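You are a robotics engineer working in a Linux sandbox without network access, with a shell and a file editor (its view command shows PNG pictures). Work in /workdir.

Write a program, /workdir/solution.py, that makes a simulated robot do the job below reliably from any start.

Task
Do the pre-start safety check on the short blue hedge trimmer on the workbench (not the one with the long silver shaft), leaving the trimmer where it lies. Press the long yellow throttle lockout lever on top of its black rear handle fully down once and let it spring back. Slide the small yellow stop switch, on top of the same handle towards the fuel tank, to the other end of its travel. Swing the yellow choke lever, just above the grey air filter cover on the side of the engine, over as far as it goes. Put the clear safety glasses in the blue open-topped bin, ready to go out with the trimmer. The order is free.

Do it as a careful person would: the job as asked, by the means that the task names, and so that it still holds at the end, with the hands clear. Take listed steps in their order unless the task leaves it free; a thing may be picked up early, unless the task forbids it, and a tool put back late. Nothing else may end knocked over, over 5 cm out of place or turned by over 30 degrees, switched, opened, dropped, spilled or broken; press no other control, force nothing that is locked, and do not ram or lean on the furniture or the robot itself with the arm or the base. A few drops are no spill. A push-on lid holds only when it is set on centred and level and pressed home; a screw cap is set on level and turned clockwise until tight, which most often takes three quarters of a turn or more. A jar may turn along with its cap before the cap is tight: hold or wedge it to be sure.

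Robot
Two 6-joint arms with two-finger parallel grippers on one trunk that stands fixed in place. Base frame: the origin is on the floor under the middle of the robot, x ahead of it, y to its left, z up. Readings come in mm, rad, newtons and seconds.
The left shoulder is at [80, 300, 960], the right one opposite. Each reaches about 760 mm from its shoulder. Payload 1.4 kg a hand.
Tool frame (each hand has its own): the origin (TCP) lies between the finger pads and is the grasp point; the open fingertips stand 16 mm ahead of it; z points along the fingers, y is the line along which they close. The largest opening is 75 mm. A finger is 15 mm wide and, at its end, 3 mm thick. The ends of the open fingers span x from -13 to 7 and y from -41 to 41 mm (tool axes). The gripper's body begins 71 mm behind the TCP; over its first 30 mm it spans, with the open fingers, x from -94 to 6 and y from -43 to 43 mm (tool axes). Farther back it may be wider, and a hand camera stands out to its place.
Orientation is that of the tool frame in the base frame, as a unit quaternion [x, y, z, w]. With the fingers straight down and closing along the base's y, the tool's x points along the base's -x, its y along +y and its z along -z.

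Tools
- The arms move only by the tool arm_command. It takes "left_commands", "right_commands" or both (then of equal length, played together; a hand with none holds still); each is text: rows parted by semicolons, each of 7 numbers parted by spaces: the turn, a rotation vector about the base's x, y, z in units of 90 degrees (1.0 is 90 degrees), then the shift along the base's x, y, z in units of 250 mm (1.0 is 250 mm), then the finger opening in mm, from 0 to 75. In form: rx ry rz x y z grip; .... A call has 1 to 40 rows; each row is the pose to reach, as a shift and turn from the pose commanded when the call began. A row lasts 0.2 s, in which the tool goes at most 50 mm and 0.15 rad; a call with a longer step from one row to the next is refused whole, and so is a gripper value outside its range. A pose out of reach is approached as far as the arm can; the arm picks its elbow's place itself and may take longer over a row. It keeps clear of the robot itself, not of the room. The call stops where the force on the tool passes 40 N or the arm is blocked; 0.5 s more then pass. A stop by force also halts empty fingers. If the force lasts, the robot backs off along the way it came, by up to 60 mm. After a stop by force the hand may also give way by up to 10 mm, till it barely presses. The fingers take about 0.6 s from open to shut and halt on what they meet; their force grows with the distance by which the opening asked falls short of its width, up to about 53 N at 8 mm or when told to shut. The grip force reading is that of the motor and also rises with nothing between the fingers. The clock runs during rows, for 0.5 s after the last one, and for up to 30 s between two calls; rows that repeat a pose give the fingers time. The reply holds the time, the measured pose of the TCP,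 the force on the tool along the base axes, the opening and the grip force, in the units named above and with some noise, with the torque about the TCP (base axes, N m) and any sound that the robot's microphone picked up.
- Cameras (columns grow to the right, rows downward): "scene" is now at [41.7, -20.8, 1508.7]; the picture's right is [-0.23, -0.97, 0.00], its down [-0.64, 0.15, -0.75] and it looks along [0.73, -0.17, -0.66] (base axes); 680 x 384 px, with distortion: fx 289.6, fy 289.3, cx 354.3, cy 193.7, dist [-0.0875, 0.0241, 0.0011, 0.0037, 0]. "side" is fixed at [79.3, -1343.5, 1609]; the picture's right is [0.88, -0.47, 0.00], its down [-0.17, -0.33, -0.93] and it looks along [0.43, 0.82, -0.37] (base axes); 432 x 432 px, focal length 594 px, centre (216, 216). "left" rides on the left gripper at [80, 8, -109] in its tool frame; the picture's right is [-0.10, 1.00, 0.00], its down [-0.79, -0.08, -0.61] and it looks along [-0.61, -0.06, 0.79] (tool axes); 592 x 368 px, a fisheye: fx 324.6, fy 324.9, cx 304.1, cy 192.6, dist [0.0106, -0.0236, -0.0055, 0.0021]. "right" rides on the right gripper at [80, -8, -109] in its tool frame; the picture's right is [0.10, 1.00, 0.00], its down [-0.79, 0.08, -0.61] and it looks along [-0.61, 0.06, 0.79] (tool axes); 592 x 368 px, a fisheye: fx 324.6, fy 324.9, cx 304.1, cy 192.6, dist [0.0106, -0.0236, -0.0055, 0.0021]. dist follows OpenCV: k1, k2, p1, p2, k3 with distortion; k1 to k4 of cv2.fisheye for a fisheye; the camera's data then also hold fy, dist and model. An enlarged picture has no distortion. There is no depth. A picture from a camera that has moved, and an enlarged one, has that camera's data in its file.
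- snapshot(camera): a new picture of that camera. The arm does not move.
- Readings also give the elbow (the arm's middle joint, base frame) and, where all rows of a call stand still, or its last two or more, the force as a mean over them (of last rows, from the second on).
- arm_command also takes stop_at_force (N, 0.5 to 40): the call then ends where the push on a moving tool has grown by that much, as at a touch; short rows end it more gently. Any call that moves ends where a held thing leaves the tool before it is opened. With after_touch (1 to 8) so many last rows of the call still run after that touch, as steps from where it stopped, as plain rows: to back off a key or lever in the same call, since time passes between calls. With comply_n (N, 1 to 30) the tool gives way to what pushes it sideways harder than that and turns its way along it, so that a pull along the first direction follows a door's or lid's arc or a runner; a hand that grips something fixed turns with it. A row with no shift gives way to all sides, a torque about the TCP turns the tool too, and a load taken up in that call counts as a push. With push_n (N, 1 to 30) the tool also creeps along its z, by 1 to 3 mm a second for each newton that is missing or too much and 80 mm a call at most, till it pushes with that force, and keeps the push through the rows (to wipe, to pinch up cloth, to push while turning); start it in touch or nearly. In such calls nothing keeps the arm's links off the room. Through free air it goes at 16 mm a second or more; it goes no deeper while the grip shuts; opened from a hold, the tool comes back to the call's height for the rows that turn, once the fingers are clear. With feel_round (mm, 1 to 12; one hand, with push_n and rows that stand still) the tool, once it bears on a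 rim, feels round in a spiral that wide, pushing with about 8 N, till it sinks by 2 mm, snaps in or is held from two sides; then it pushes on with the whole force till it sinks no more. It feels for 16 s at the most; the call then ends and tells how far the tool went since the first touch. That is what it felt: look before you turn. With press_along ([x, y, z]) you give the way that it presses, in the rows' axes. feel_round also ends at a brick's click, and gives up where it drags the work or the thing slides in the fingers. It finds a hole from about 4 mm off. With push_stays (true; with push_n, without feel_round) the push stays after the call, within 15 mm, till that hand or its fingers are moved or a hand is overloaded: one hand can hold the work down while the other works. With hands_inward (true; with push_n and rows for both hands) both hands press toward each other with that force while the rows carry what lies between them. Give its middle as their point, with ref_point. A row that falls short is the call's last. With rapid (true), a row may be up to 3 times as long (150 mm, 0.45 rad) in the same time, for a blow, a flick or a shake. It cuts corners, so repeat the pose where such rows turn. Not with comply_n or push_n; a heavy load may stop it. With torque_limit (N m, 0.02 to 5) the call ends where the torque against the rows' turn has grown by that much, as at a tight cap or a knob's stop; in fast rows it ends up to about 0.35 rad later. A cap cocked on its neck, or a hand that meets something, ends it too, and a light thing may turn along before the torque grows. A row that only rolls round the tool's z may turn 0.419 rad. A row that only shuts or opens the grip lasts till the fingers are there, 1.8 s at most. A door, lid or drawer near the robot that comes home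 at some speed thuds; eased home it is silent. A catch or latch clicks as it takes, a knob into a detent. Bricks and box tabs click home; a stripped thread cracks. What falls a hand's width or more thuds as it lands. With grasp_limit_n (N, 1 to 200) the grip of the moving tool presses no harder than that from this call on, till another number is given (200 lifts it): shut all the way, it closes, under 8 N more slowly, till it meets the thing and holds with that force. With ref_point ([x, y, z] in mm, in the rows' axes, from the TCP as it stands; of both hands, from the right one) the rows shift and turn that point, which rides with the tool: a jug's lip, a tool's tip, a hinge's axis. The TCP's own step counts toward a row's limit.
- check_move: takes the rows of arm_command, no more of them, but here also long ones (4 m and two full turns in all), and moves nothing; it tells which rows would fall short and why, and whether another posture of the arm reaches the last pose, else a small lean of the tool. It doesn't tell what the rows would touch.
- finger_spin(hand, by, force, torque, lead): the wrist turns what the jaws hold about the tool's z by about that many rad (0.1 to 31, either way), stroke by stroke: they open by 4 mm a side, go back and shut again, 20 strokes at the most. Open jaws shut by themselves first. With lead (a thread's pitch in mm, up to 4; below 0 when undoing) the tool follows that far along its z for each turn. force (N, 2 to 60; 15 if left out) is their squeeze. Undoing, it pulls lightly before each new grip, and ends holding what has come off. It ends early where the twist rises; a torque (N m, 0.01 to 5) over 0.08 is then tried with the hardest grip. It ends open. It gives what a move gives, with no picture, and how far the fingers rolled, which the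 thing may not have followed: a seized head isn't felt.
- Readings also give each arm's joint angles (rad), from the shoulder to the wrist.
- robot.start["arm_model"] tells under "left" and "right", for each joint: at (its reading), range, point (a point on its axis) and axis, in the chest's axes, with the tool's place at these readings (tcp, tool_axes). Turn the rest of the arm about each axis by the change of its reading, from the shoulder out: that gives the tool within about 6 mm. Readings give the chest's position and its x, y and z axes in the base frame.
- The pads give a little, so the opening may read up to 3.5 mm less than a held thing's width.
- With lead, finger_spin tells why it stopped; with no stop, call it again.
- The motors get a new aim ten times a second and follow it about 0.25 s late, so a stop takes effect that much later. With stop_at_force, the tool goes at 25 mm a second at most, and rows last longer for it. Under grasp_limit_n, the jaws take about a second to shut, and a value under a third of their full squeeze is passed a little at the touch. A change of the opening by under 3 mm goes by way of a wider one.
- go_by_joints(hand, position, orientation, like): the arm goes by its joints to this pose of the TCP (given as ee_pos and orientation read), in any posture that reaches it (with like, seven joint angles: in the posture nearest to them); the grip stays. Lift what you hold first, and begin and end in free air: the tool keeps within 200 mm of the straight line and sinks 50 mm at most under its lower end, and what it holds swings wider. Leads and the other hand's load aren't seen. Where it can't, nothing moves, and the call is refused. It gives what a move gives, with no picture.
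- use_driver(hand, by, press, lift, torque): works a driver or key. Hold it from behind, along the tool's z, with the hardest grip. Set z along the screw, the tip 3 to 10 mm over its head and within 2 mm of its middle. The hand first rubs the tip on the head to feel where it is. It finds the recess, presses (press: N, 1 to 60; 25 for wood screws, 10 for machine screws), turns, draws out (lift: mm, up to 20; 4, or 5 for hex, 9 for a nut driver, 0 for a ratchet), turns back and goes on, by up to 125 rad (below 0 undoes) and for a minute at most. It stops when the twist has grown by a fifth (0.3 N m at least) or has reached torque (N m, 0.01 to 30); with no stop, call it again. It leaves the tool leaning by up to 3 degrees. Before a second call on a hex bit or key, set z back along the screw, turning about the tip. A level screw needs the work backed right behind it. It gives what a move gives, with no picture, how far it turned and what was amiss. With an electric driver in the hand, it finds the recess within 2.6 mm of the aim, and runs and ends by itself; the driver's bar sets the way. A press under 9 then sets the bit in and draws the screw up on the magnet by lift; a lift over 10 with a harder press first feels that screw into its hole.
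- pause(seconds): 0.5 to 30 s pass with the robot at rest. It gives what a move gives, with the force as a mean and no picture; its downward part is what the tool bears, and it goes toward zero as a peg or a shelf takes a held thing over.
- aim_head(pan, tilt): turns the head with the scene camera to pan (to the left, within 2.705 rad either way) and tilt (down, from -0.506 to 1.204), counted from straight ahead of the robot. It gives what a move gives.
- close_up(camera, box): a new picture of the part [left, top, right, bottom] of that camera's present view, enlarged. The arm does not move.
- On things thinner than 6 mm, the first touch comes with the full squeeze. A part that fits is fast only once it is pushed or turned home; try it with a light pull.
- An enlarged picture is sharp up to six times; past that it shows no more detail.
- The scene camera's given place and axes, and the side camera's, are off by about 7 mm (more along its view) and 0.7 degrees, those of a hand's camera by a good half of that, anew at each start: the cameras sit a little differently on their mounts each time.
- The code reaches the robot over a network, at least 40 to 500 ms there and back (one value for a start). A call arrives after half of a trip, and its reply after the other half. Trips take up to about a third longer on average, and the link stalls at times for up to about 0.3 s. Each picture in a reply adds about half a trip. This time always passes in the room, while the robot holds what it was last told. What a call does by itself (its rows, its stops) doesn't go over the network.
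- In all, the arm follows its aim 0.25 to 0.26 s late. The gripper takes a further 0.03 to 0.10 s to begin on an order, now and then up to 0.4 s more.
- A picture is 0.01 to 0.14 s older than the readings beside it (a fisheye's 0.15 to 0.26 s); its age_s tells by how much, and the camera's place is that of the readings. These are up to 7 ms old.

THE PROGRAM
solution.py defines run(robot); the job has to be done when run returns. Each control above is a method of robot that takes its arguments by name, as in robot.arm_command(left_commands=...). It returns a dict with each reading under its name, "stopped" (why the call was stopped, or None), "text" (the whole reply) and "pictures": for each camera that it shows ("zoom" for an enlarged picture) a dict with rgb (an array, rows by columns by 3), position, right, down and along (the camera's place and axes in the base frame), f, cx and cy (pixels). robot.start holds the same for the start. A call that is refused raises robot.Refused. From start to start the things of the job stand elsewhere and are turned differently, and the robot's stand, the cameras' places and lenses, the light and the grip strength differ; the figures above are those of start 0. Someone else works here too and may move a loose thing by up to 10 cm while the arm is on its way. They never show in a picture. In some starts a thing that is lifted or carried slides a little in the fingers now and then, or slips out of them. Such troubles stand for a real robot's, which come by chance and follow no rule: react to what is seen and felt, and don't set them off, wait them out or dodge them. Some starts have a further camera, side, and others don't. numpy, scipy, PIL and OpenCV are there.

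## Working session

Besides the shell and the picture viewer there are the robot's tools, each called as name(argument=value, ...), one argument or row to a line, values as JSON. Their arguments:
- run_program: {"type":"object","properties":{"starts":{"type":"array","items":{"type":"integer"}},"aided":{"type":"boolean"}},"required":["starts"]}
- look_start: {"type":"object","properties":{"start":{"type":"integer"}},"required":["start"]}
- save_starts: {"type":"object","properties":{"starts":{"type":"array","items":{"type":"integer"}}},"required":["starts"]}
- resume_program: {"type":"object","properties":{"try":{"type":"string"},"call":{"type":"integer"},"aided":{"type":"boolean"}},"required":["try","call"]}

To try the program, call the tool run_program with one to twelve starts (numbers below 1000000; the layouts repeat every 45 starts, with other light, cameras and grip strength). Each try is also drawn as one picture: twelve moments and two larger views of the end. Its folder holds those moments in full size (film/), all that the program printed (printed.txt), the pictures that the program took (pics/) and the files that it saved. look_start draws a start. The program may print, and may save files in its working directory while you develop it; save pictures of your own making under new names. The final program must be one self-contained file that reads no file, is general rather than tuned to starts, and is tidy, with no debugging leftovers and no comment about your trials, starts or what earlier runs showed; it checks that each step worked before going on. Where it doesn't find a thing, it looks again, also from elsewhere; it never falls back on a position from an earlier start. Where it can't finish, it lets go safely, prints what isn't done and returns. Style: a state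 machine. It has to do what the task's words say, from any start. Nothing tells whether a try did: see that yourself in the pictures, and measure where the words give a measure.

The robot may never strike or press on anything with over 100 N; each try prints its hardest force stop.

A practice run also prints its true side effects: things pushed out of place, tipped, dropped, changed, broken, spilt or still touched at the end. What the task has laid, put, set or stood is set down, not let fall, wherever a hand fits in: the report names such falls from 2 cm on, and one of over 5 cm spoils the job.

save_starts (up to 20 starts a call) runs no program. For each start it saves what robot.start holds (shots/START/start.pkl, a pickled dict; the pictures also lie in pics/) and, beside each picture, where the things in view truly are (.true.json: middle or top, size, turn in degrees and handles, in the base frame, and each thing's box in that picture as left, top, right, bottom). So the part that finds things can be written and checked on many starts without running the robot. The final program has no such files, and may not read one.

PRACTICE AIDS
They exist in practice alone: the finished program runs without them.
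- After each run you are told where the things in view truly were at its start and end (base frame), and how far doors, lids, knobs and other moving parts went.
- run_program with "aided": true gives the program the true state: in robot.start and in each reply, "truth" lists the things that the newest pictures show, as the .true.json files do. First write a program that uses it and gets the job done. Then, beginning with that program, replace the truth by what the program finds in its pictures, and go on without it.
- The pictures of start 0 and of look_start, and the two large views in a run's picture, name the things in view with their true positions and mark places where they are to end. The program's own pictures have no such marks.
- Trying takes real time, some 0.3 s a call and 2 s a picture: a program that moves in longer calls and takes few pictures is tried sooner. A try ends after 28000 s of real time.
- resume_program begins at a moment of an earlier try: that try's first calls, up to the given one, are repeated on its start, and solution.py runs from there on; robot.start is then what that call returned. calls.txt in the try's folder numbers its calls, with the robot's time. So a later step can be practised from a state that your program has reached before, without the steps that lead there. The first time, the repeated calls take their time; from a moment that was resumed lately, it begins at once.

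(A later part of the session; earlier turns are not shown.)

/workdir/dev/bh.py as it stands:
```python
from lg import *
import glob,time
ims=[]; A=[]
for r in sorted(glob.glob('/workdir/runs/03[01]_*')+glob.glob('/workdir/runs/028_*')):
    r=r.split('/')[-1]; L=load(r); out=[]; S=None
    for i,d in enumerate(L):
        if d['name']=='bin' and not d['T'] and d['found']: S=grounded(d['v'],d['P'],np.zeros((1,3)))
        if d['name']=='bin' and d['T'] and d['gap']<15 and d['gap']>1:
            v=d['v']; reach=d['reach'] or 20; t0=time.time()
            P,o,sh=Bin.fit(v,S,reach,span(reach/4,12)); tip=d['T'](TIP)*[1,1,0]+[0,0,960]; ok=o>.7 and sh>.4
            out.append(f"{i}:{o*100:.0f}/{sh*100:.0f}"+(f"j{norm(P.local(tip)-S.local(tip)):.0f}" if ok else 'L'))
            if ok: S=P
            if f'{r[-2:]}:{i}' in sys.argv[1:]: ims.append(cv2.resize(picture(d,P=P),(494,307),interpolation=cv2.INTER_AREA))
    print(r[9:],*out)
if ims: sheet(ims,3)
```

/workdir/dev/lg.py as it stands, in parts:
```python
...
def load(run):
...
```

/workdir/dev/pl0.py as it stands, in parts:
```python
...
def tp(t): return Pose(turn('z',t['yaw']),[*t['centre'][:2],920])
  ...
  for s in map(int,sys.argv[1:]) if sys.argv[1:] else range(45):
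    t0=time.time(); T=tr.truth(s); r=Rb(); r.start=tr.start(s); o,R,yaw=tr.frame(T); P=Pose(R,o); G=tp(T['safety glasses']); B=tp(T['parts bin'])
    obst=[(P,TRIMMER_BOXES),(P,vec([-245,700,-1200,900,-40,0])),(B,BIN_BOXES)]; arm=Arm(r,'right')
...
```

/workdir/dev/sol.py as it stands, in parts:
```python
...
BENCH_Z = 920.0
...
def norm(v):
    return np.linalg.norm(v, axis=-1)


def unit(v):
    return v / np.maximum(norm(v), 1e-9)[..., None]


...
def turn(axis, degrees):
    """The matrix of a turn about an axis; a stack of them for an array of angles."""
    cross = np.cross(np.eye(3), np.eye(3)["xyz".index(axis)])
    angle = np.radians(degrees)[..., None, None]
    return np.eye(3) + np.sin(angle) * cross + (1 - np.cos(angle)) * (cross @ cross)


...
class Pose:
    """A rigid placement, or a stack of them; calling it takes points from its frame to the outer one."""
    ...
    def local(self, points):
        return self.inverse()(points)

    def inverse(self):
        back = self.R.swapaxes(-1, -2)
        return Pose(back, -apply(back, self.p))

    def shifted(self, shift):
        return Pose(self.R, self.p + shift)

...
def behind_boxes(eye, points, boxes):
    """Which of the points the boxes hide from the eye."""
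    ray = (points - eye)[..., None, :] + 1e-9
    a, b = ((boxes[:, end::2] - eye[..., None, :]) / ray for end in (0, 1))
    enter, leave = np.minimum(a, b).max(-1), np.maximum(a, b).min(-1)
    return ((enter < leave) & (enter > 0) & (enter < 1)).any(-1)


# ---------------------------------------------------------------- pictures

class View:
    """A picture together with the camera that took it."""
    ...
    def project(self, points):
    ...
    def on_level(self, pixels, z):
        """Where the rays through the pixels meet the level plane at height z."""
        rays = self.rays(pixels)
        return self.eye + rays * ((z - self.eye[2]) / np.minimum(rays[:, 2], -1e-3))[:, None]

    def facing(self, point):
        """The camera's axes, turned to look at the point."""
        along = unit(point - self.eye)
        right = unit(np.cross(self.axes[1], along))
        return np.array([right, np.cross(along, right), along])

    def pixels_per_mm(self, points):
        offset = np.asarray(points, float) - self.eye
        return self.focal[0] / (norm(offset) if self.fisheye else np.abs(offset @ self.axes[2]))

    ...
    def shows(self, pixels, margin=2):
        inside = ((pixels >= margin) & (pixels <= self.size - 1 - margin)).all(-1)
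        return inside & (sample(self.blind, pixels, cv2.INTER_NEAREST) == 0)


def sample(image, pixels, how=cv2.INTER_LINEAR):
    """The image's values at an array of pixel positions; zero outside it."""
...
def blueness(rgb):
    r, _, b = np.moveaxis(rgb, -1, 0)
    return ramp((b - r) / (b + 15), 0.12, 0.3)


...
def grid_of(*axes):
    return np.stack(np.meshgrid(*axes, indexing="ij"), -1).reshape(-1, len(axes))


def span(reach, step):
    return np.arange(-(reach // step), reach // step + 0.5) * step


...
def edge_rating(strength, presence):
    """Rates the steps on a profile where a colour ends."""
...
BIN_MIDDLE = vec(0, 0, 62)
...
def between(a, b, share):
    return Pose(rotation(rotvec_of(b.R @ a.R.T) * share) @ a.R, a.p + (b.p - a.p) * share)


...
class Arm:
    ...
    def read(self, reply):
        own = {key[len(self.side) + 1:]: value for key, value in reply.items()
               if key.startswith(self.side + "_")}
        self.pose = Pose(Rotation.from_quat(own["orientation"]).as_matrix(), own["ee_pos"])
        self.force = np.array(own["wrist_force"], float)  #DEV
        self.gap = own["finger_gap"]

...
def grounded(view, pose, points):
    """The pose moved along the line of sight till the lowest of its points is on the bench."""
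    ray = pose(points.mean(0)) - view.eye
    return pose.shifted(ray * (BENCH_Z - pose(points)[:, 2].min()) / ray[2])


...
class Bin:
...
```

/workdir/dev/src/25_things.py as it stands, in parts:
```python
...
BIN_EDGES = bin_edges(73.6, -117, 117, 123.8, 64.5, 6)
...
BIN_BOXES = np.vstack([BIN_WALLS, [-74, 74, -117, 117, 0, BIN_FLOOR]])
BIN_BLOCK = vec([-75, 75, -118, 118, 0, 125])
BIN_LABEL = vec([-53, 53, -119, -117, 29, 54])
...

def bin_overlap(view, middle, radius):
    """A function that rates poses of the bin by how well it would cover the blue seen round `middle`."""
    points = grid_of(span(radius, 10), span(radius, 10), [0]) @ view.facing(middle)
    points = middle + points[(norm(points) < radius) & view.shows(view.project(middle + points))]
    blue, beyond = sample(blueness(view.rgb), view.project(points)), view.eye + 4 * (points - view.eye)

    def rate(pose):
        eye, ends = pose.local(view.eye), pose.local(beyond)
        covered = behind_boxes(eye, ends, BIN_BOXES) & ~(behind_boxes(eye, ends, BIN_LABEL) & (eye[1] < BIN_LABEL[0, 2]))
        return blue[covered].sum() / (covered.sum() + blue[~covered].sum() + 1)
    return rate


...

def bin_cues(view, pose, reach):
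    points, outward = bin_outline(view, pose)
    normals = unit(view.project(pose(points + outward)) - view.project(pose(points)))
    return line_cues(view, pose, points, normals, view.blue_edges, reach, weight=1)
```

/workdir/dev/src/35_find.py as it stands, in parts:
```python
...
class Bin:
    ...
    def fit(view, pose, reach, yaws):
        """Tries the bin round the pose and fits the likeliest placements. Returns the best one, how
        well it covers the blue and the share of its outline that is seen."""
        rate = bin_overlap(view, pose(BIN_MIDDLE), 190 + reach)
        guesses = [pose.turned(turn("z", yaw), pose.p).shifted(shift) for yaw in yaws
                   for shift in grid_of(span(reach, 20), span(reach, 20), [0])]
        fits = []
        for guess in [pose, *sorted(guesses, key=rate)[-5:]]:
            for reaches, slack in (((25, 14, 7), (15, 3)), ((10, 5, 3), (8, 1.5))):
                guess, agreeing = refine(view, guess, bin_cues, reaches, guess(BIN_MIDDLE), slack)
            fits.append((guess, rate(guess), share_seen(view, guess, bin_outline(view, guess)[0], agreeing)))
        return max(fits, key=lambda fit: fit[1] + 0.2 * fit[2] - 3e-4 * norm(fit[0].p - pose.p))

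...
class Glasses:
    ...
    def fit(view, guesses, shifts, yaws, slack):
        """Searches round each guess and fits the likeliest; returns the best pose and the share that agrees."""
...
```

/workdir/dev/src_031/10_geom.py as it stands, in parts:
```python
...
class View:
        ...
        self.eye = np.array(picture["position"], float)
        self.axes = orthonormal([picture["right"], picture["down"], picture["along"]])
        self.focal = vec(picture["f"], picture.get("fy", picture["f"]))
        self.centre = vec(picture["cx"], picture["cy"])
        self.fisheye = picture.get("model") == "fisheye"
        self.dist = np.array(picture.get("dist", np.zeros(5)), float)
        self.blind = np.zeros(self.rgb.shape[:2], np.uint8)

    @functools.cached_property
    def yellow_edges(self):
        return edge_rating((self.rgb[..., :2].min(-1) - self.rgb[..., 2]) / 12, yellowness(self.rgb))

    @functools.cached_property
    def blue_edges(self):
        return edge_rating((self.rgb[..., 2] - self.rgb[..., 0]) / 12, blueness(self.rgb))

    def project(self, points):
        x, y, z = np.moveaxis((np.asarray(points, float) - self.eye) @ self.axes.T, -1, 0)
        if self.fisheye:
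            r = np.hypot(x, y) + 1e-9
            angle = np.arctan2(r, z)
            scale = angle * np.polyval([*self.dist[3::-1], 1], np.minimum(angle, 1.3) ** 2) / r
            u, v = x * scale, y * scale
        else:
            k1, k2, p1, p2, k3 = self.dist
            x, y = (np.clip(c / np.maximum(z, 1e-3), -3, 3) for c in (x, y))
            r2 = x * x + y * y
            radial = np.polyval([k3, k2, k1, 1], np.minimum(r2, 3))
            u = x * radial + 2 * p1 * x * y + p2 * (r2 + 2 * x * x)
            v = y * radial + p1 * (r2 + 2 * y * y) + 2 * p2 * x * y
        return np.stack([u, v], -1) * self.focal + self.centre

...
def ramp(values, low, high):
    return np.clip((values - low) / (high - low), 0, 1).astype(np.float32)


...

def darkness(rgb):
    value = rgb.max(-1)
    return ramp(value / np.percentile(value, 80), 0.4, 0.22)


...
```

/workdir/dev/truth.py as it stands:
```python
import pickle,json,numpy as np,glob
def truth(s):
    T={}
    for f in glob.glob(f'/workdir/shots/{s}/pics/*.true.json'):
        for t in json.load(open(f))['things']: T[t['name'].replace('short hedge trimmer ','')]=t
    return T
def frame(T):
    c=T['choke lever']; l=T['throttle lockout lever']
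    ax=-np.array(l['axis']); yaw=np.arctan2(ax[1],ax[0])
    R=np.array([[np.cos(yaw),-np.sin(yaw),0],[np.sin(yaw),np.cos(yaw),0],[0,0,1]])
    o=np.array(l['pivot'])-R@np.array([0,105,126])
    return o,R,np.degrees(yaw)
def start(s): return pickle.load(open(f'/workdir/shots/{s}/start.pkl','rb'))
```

View /workdir/dev/v.png

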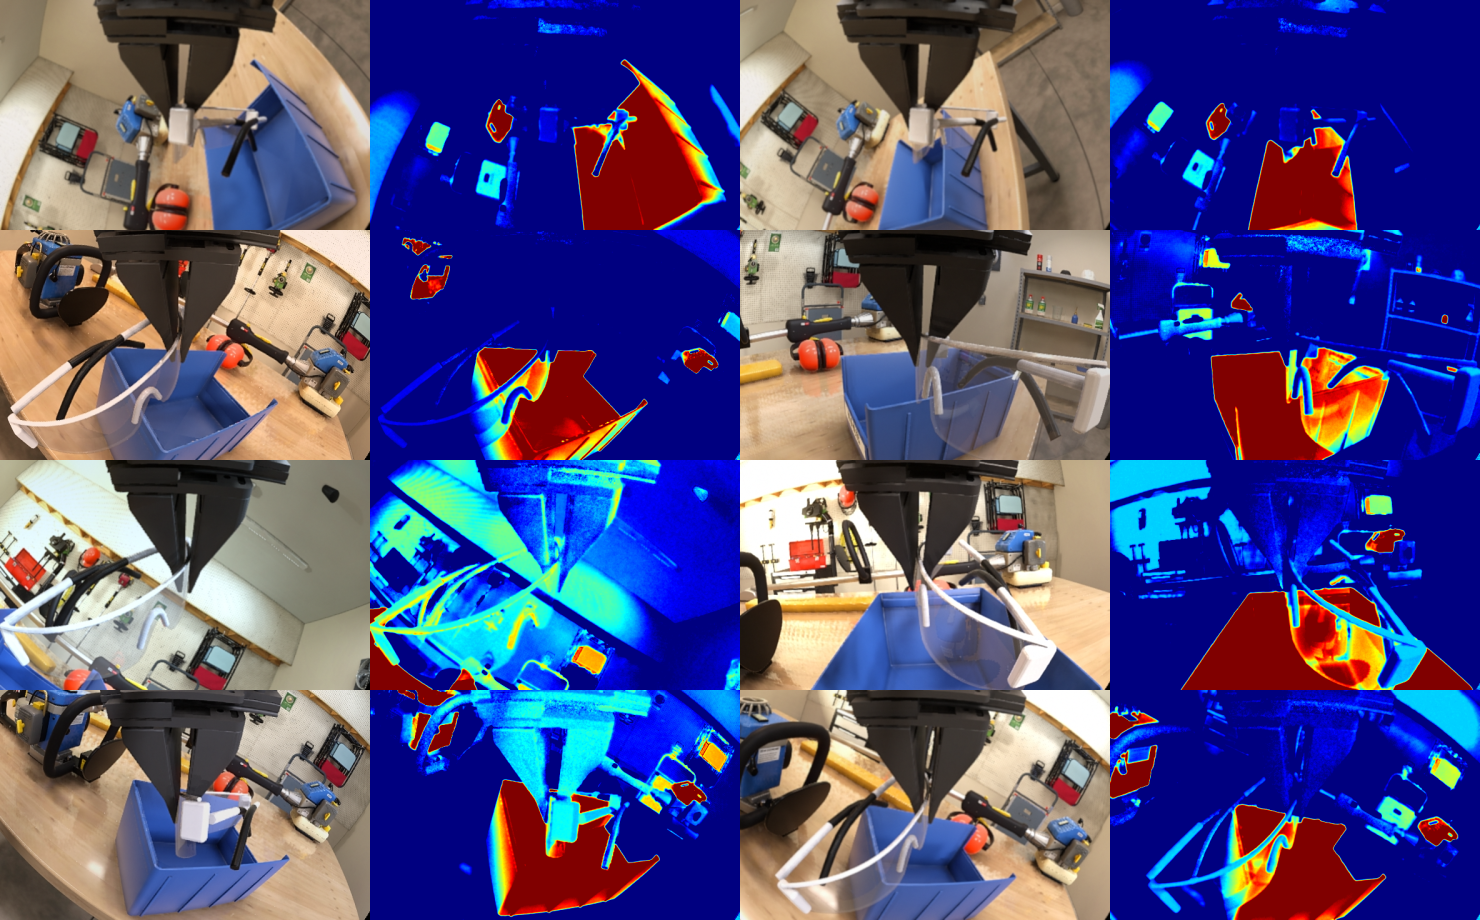

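```bash
cd /workdir/dev; python3 - <<'EOF'
import re
p='src/25_things.py'; s=open(p).read()
a=s.index('def bin_overlap'); b=s.index('def bin_cues')
s=s[:a]+'''def bin_not_blue(eye, points):
    """Which sight lines meet the label, or an outer wall at so flat an angle that it mirrors the bench."""
    rays = unit(points - eye) + 1e-9
    side = np.minimum(*((BIN_BLOCK[0, end::2] - eye) / rays for end in (0, 1))).argmax(1)
    grazing = (side < 2) & (np.abs(rays[np.arange(len(rays)), side]) < 0.45)
    return grazing | behind_boxes(eye, eye + 2000 * rays, BIN_LABEL) & (side == 1) & (eye[1] < 0)


def bin_overlap(view, middle, radius):
    """A function that rates poses of the bin by how well it would cover the blue seen round `middle`."""
    points = grid_of(span(radius, 10), span(radius, 10), [0]) @ view.facing(middle)
    points = middle + points[(norm(points) < radius) & view.shows(view.project(middle + points))]
    blue, beyond = sample(blueness(view.rgb), view.project(points)), view.eye + 4 * (points - view.eye)

    def rate(pose):
        eye, ends = pose.local(view.eye), pose.local(beyond)
        covered = behind_boxes(eye, ends, BIN_BOXES)
        lacking = (1 - blue[covered]) * np.where(bin_not_blue(eye, ends[covered]), 0.25, 1)
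        return blue[covered].sum() / (blue.sum() + lacking.sum() + 1)
    return rate


def bin_outline(view, pose):
    """The points of the bin's edges that show blue against the room, and their outward directions there."""
    eye, (points, tangents, radii) = pose.local(view.eye), np.split(BIN_EDGES, [3, 6], 1)
    aside = unit(np.cross(tangents, points - eye))
    left, right = (behind_boxes(eye, eye + 4 * (points + side * aside * (radii + 6) - eye), BIN_BOXES)
                   for side in (-1, 1))
    outward = aside * np.where(left, 1, -1)[:, None]
    sharp = (left != right) & ~bin_not_blue(eye, points - 3 * outward)
    return (points + outward * radii)[sharp], outward[sharp]


'''+s[b:]
open(p,'w').write(s)
p='src/35_find.py'; s=open(p).read()
s=s.replace('''        return max(fits, key=lambda fit: fit[1] + 0.2 * fit[2] - 3e-4 * norm(fit[0].p - pose.p))''','''        return max(fits, key=lambda fit: fit[1] + 0.2 * fit[2] - 0.1 * np.tanh(norm(fit[0].p - pose.p) / 50))''')
open(p,'w').write(s)
EOF
./build.sh; time python3 bh.py 81:13 81:14 81:15 89:9 89:12 89:14 51:8 51:11 72:11 65:8 46:11 70:9
```

```text
68 10:81/63j11 13:66/53L 15:81/75j19 16:97/0L 17:94/27L
69 15:77/83j21 18:9/0L 19:86/77j6 20:99/20L 21:96/0L
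73 9:82/86j13 12:60/27L 13:82/57j12 14:99/33L 15:98/20L
76 9:76/84j9 12:85/23L 13:75/47j4 14:90/0L 15:93/0L
81 8:85/70j19 11:95/60j4 13:90/50j5 14:91/37L 15:88/0L
89 9:86/50j29 12:87/50j13 14:89/23L 16:87/57j15 17:80/37L
46 11:74/0L 14:81/53j28 16:88/50j40 17:94/57j15 18:99/27L
48 8:75/82j14 11:83/80j12 13:89/87j6 15:86/50j5 16:79/33L
49 8:78/70j27 11:83/77j5 13:86/83j6 14:96/82j3 15:99/0L
51 8:78/63j18 11:74/57j8 12:79/80j1 13:94/47j2 14:97/0L
53 14:87/43j51 17:79/70j29 19:83/63j5 22:89/47j6 23:91/37L
54 16:86/78j36 20:90/83j6 22:84/83j5 24:88/63j18 25:67/40L
55 8:89/83j10 11:83/83j11 13:91/90j3 14:85/60j6 15:66/43L
56 9:83/83j10 12:81/67j9 14:87/73j4 16:88/77j4 17:89/33L
57 9:85/43j11 13:82/90j16 15:85/77j4 17:93/67j3 18:94/40L
58 34:81/74j32 37:86/79j16 38:84/75j5 39:94/84j13 40:97/63j8
59 8:88/94j6 11:72/70j7 13:89/67j3 15:94/47j3 16:92/20L
61 8:84/86j31 11:83/60j3 13:83/57j1 15:89/50j16 16:92/20L
62 8:83/73j17 11:94/97j7 13:94/73j6 15:88/57j3 16:59/20L 17:81/27L 18:58/27L
64 18:89/83j13 21:91/87j12 24:93/80j9 25:97/67j4 26:98/0L
65 8:79/40L 9:0/0L 18:82/53j16 21:76/83j11 22:79/73j2 23:95/43j5 24:100/20L
66 9:81/43j25 12:87/80j3 14:81/63j6 16:88/50j4 17:92/0L
67 8:86/40L 11:77/53j12 13:86/57j2 15:90/47j2 16:94/23L
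70 9:81/63j14 12:86/73j18 13:88/77j3 14:99/47j4 15:98/0L
71 10:83/83j9 13:91/80j9 16:92/77j7 19:75/47j2 20:54/27L 21:50/33L 22:71/43j14
72 8:81/91j8 11:70/67j6 13:86/63j3 15:89/47j3 16:92/0L
(1228, 1482, 3)
real	0m44.583s
user	0m44.327s
sys	0m0.251s
```

View /workdir/dev/v.png

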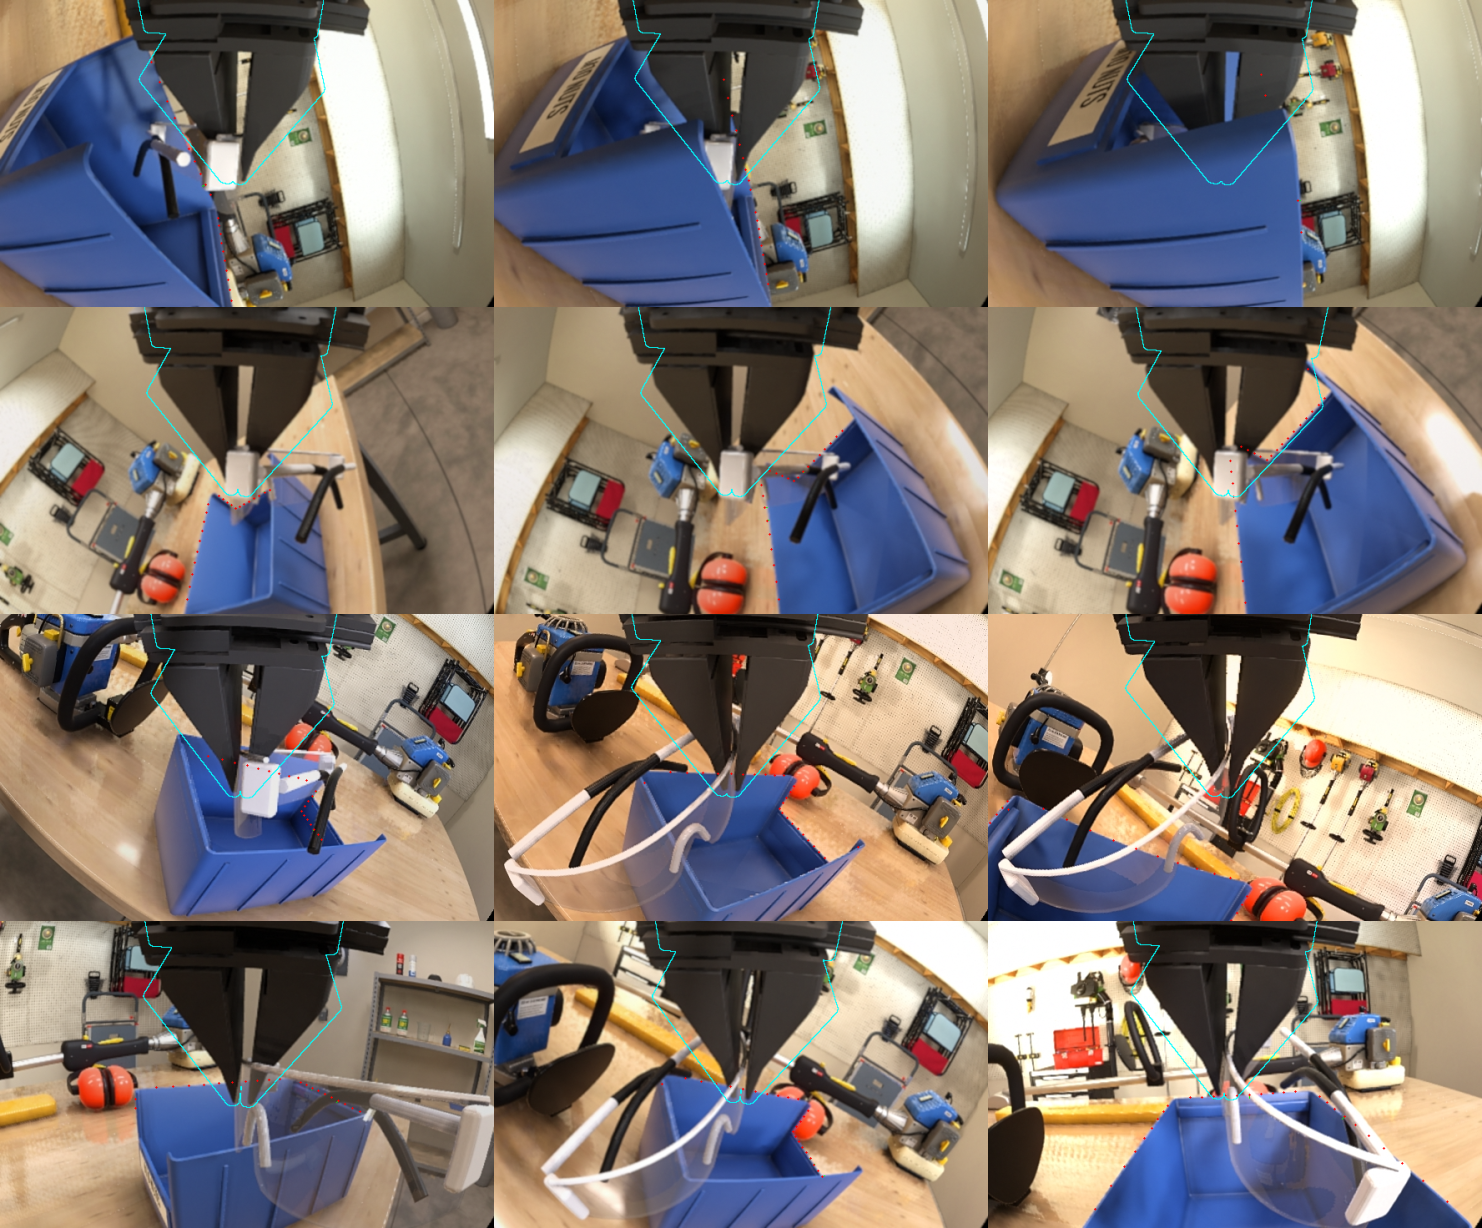

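```bash
cd /workdir/dev; python3 - <<'EOF'
p='src/25_things.py'; s=open(p).read()
a=s.index('def bin_not_blue'); b=s.index('def bin_cues')
s=s[:a]+'''def bin_overlap(view, middle, radius):
    """A function that rates poses of the bin by how well it would cover the blue seen round `middle`."""
    points = grid_of(span(radius, 10), span(radius, 10), [0]) @ view.facing(middle)
    points = middle + points[(norm(points) < radius) & view.shows(view.project(middle + points))]
    blue, cool = (sample(image(view.rgb), view.project(points)) for image in (blueness, coolness))

    def rate(pose):
        eye, ends = pose.local(view.eye), pose.local(view.eye + 4 * (points - view.eye))
        covered = behind_boxes(eye, ends, BIN_BOXES) & ~(behind_boxes(eye, ends, BIN_LABEL) & (eye[1] < BIN_LABEL[0, 2]))
        return blue[covered].sum() / (blue.sum() + (1 - cool[covered]).sum() + 1)
    return rate


def bin_outline(view, pose):
    """The points of the bin's edges that show against the room, and their outward directions there."""
    eye, (points, tangents, radii) = pose.local(view.eye), np.split(BIN_EDGES, [3, 6], 1)
    aside = unit(np.cross(tangents, points - eye))
    left, right = (behind_boxes(eye, eye + 4 * (points + side * aside * (radii + 6) - eye), BIN_BOXES)
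                   for side in (-1, 1))
    outward = aside * np.where(left, 1, -1)[:, None]
    return (points + outward * radii)[left != right], outward[left != right]


'''+s[b:]
s=s.replace("view.blue_edges, reach, weight=1)","view.bin_edges, reach, weight=1)")
open(p,'w').write(s)
p='src/10_geom.py'; s=open(p).read()
s=s.replace('''    def project(self''','''    @functools.cached_property
    def bin_edges(self):
        return edge_rating((self.rgb[..., 2] - self.rgb[..., 0]) / 12, 2 * coolness(self.rgb))

    def project(self''')
s=s.replace('''def darkness''','''def coolness(rgb):
    """One for blue and zero for wood; a blue wall that mirrors the wood lies between."""
    r, _, b = np.moveaxis(rgb, -1, 0)
    return (blueness(rgb) + ramp((b - r) / (b + 15), -0.45, -0.1)) / 2


def darkness''')
open(p,'w').write(s)
EOF
./build.sh; time python3 bh.py 81:13 81:14 81:15 89:9 89:12 89:14 51:8 51:11 72:11 65:8 46:11 70:9
```

```text
68 10:82/87j10 13:72/53j16 15:89/78j9 16:98/0L 17:97/30L
69 15:84/87j21 18:9/0L 19:89/77j6 20:100/20L 21:98/0L
73 9:87/88j12 12:65/27L 13:86/53j3 14:100/27L 15:98/20L
76 9:82/88j10 12:88/23L 13:82/47j5 14:100/27L 15:93/0L
81 8:91/92j17 11:94/89j6 13:92/83j7 14:86/93j13 15:89/81j9
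89 9:85/83j26 12:86/75j11 14:85/66j5 16:82/67j13 17:78/46j4
46 11:81/84j19 14:96/85j16 16:92/85j7 17:96/90j5 18:99/63j6
48 8:78/85j11 11:88/87j8 13:93/90j5 15:92/67j4 16:87/60j2
49 8:84/70j27 11:88/89j5 13:90/87j7 14:96/83j3 15:100/53j2
51 8:76/96j15 11:83/53j5 12:85/91j4 13:94/73j3 14:98/50j3
53 14:87/85j12 17:87/87j17 19:87/77j4 22:92/53j7 23:92/37L
54 16:91/84j36 20:94/83j7 22:90/80j3 24:94/63j9 25:62/47L
55 8:93/83j10 11:87/83j11 13:94/87j4 14:93/67j7 15:67/57L
56 9:88/83j10 12:89/83j9 14:93/77j4 16:93/77j4 17:93/37L
57 9:85/80j1 13:90/90j16 15:90/87j4 17:95/87j3 18:97/73j6
58 34:84/79j32 37:88/78j16 38:87/94j4 39:94/87j14 40:97/63j10
59 8:93/97j6 11:83/73j7 13:94/63j3 15:97/50j3 16:93/17L
61 8:88/89j30 11:90/67j3 13:89/57j0 15:92/53j7 16:94/0L
62 8:87/72j17 11:95/97j7 13:96/73j7 15:93/67j2 16:60/0L 17:86/43j7 18:63/37L
64 18:92/84j14 21:93/86j11 24:95/91j10 25:96/103j5 26:99/27L
65 8:83/58j18 9:0/0L 18:86/77j18 21:83/83j10 22:85/73j2 23:96/53j2 24:100/33L
66 9:84/73j26 12:92/80j2 14:87/63j6 16:92/50j5 17:96/0L
67 8:86/77j25 11:88/57j5 13:91/47j1 15:95/43j1 16:97/20L
70 9:78/80j15 12:91/77j15 13:93/87j6 14:99/77j4 15:99/50j5
71 10:80/89j12 13:91/80j7 16:96/80j8 19:83/53j3 20:57/13L 21:53/40L 22:79/47j4
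72 8:87/91j8 11:81/77j6 13:91/63j3 15:94/50j3 16:96/0L
(1228, 1482, 3)
real	0m43.457s
user	0m43.408s
sys	0m0.196s
```

View /workdir/dev/v.png

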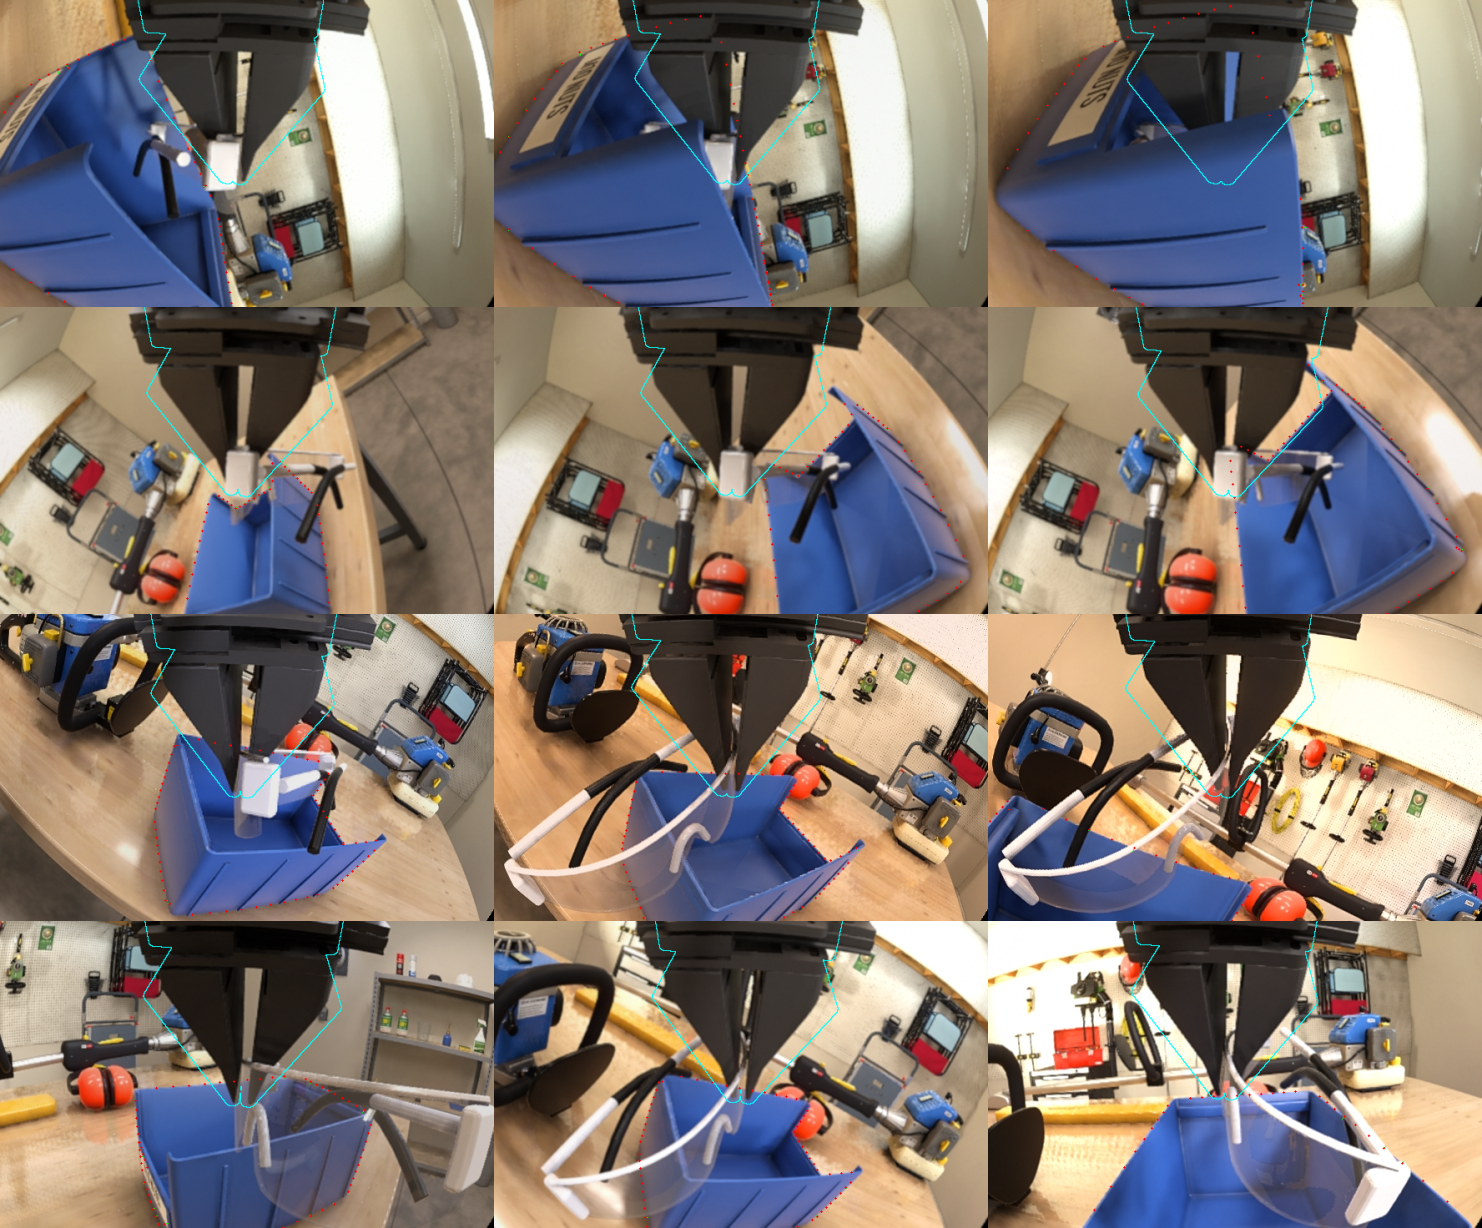

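```bash
cd /workdir/dev; cat > bh2.py <<'EOF'
from lg import *
import glob,time,truth as tr
from pl0 import tp
# blobs in start pictures
worst=[]
for s in range(50):
    v=View(tr.start(s)['pictures']['scene']); B=tp(tr.truth(s)['parts bin'])
    _, _, stats, middles = cv2.connectedComponentsWithStats((blueness(v.rgb) > 0.5).astype(np.uint8)); c=[]
    for area, middle in sorted(zip(stats[1:, cv2.CC_STAT_AREA], middles[1:]), key=lambda patch: -patch[0]):
        place = v.on_level(middle, BENCH_Z + BIN_MIDDLE[2])[0]
        if area > 9000 * v.pixels_per_mm(place) ** 2 and norm(place[:2]) < 1200: c.append((round(area/v.pixels_per_mm(place)**2/1000),round(norm((place-B.p)[:2]))))
    worst.append(f"{s}:{c}".replace(' ',''))
print(*worst)
rng=np.random.default_rng(0)
for r in sorted(glob.glob('/workdir/runs/03[01]_*')+glob.glob('/workdir/runs/028_*')):
    r=r.split('/')[-1]; L=load(r); out=[]; S=None
    for i,d in enumerate(L):
        if d['name']=='bin' and not d['T'] and d['found'] and S is None:
            v=d['v']; B=tp(d['tr']['parts bin']); t0=time.time()
            place=B(BIN_MIDDLE)+np.r_[rng.uniform(-25,25,2),0]
            P,o,sh=Bin.fit(v,Pose(np.eye(3),place-BIN_MIDDLE),40,range(0,360,12)); S=grounded(v,P,np.zeros((1,3))); O=grounded(v,d['P'],np.zeros((1,3)))
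            out.append(f"{o*100:.0f}/{sh*100:.0f} e{norm(S.p-B.p):.0f}/{(B.inverse()@S).yaw:.0f} (old {norm(O.p-B.p):.0f}/{(B.inverse()@O).yaw:.0f}) {time.time()-t0:.1f}s")
        elif d['name']=='bin' and d['T'] and 1<d['gap']<15 and d['reach']>50:
            v=d['v']; P0=Bin.fit(v,S,110,span(110/4,12))[0]
            for a in (0,120,240):
                t0=time.time(); P,o,sh=Bin.fit(v,S.shifted(turn('z',a+rng.uniform(0,120))@[90,0,0]),110,span(110/4,12)); out.append(f"{o*100:.0f}/{sh*100:.0f}d{norm(P(BIN_MIDDLE)-P0(BIN_MIDDLE)):.0f}")
            out.append(f"{time.time()-t0:.1f}s")
    print(r[9:],*out)
EOF
time python3 bh2.py
```

```text
0:[(38,36),(10,496)] 1:[(26,29),(9,483)] 2:[(22,69),(10,508)] 3:[(38,12),(12,464)] 4:[(38,8),(10,492)] 5:[(32,36),(11,486)] 6:[(12,58),(10,533)] 7:[(31,48),(10,423)] 8:[(44,31),(11,387)] 9:[(30,68),(9,429)] 10:[(27,88),(11,478)] 11:[(27,108),(12,446)] 12:[(37,34),(10,442)] 13:[(38,15),(10,458)] 14:[(32,17),(10,423)] 15:[(46,12),(10,447)] 16:[(35,22),(11,416)] 17:[(29,42),(10,419)] 18:[(47,31),(12,532)] 19:[(46,8),(11,474)] 20:[(39,55),(12,495)] 21:[(29,57),(10,498)] 22:[(25,95),(11,532)] 23:[(36,20),(10,452)] 24:[(34,21),(10,479)] 25:[(31,12),(11,388)] 26:[(37,44),(11,440)] 27:[(30,77),(11,467)] 28:[(40,30),(10,491)] 29:[(30,33),(10,482)] 30:[(40,28),(11,538)] 31:[(40,49),(11,351)] 32:[(29,46),(10,496)] 33:[(31,12),(11,461)] 34:[(27,74),(10,495)] 35:[(39,67),(11,439)] 36:[(41,28),(11,499)] 37:[(35,23),(13,507)] 38:[(37,31),(12,438)] 39:[(29,34),(11,473)] 40:[(40,43),(11,467)] 41:[(31,32),(12,478)] 42:[(21,82),(11,468)] 43:[(28,57),(10,479)] 44:[(37,9),(10,479)] 45:[(42,15),(9,510)] 46:[(28,37),(12,515)] 47:[(24,80),(10,509)] 48:[(38,16),(11,468)] 49:[(37,6),(10,494)]
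68 96/91 e0/0 (old 0/0) 1.0s 83/87d0 79/87d0 83/87d0 1.1s
69 95/80 e15/0 (old 15/-0) 1.1s 87/87d0 84/87d0 84/88d0 1.1s
73 98/72 e5/0 (old 5/1) 1.0s 86/88d0 86/88d0 86/88d0 1.1s
76 96/87 e4/-0 (old 4/-0) 0.9s 86/88d0 81/88d0 85/88d0 1.0s
81 97/90 e13/-0 (old 13/-0) 0.9s 91/92d0 91/92d0 90/92d0 1.0s
89 97/87 e12/0 (old 12/0) 1.0s 83/81d1 85/83d1 86/83d1 1.2s
46 96/92 e14/-0 (old 14/-0) 1.1s 85/85d0 79/82d0 80/84d0 1.1s
48 95/84 e10/1 (old 10/1) 1.0s 74/87d0 82/87d0 83/85d0 1.1s
49 95/83 e15/0 (old 14/0) 1.0s 85/70d0 84/70d0 85/70d0 0.9s
51 97/92 e21/-0 (old 21/-0) 1.0s 73/98d0 73/98d0 72/100d0 1.1s
53 98/80 e10/0 (old 10/0) 1.0s 88/80d2 88/80d1 78/75d3 0.9s
54 98/90 e47/-0 (old 47/-0) 0.9s 88/80d0 82/47d5 80/49d6 0.9s
55 95/82 e5/-0 (old 7/0) 0.9s 93/83d0 94/85d0 93/85d0 1.0s
56 94/88 e4/0 (old 5/1) 0.9s 82/83d0 84/82d2 89/85d1 1.0s
57 98/77 e8/0 (old 8/0) 1.0s 82/77d0 93/77d0 89/80d0 1.3s
58 96/89 e11/0 (old 11/0) 1.1s 87/79d0 77/79d0 85/46d36 1.2s
59 94/93 e11/0 (old 10/-0) 1.1s 92/97d0 93/97d0 93/97d0 1.2s
61 95/86 e24/1 (old 23/1) 1.1s 90/89d0 88/89d0 89/89d0 1.2s
62 91/88 e7/-1 (old 7/-1) 1.1s 88/73d1 89/73d0 88/73d1 1.2s
64 97/89 e5/1 (old 6/0) 1.1s 93/81d0 92/83d0 94/86d0 1.3s
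65 97/95 e27/1 (old 26/0) 1.1s 80/50d7 85/68d0 84/56d2 1.2s 84/79d0 75/77d0 87/77d0 1.2s
66 98/90 e18/-1 (old 19/-1) 1.0s 86/73d1 92/73d0 84/73d0 1.1s
67 98/77 e20/1 (old 24/4) 1.0s 89/73d1 87/73d2 81/73d2 0.9s
70 96/92 e8/-0 (old 8/-0) 1.1s 85/80d0 79/82d0 80/82d0 1.2s
71 98/90 e14/1 (old 14/1) 1.1s 80/89d0 80/89d0 80/89d0 1.1s
72 93/90 e6/-1 (old 5/0) 1.0s 84/94d0 85/94d0 89/94d0 1.2s
real	2m23.418s
user	2m22.647s
sys	0m0.247s
```

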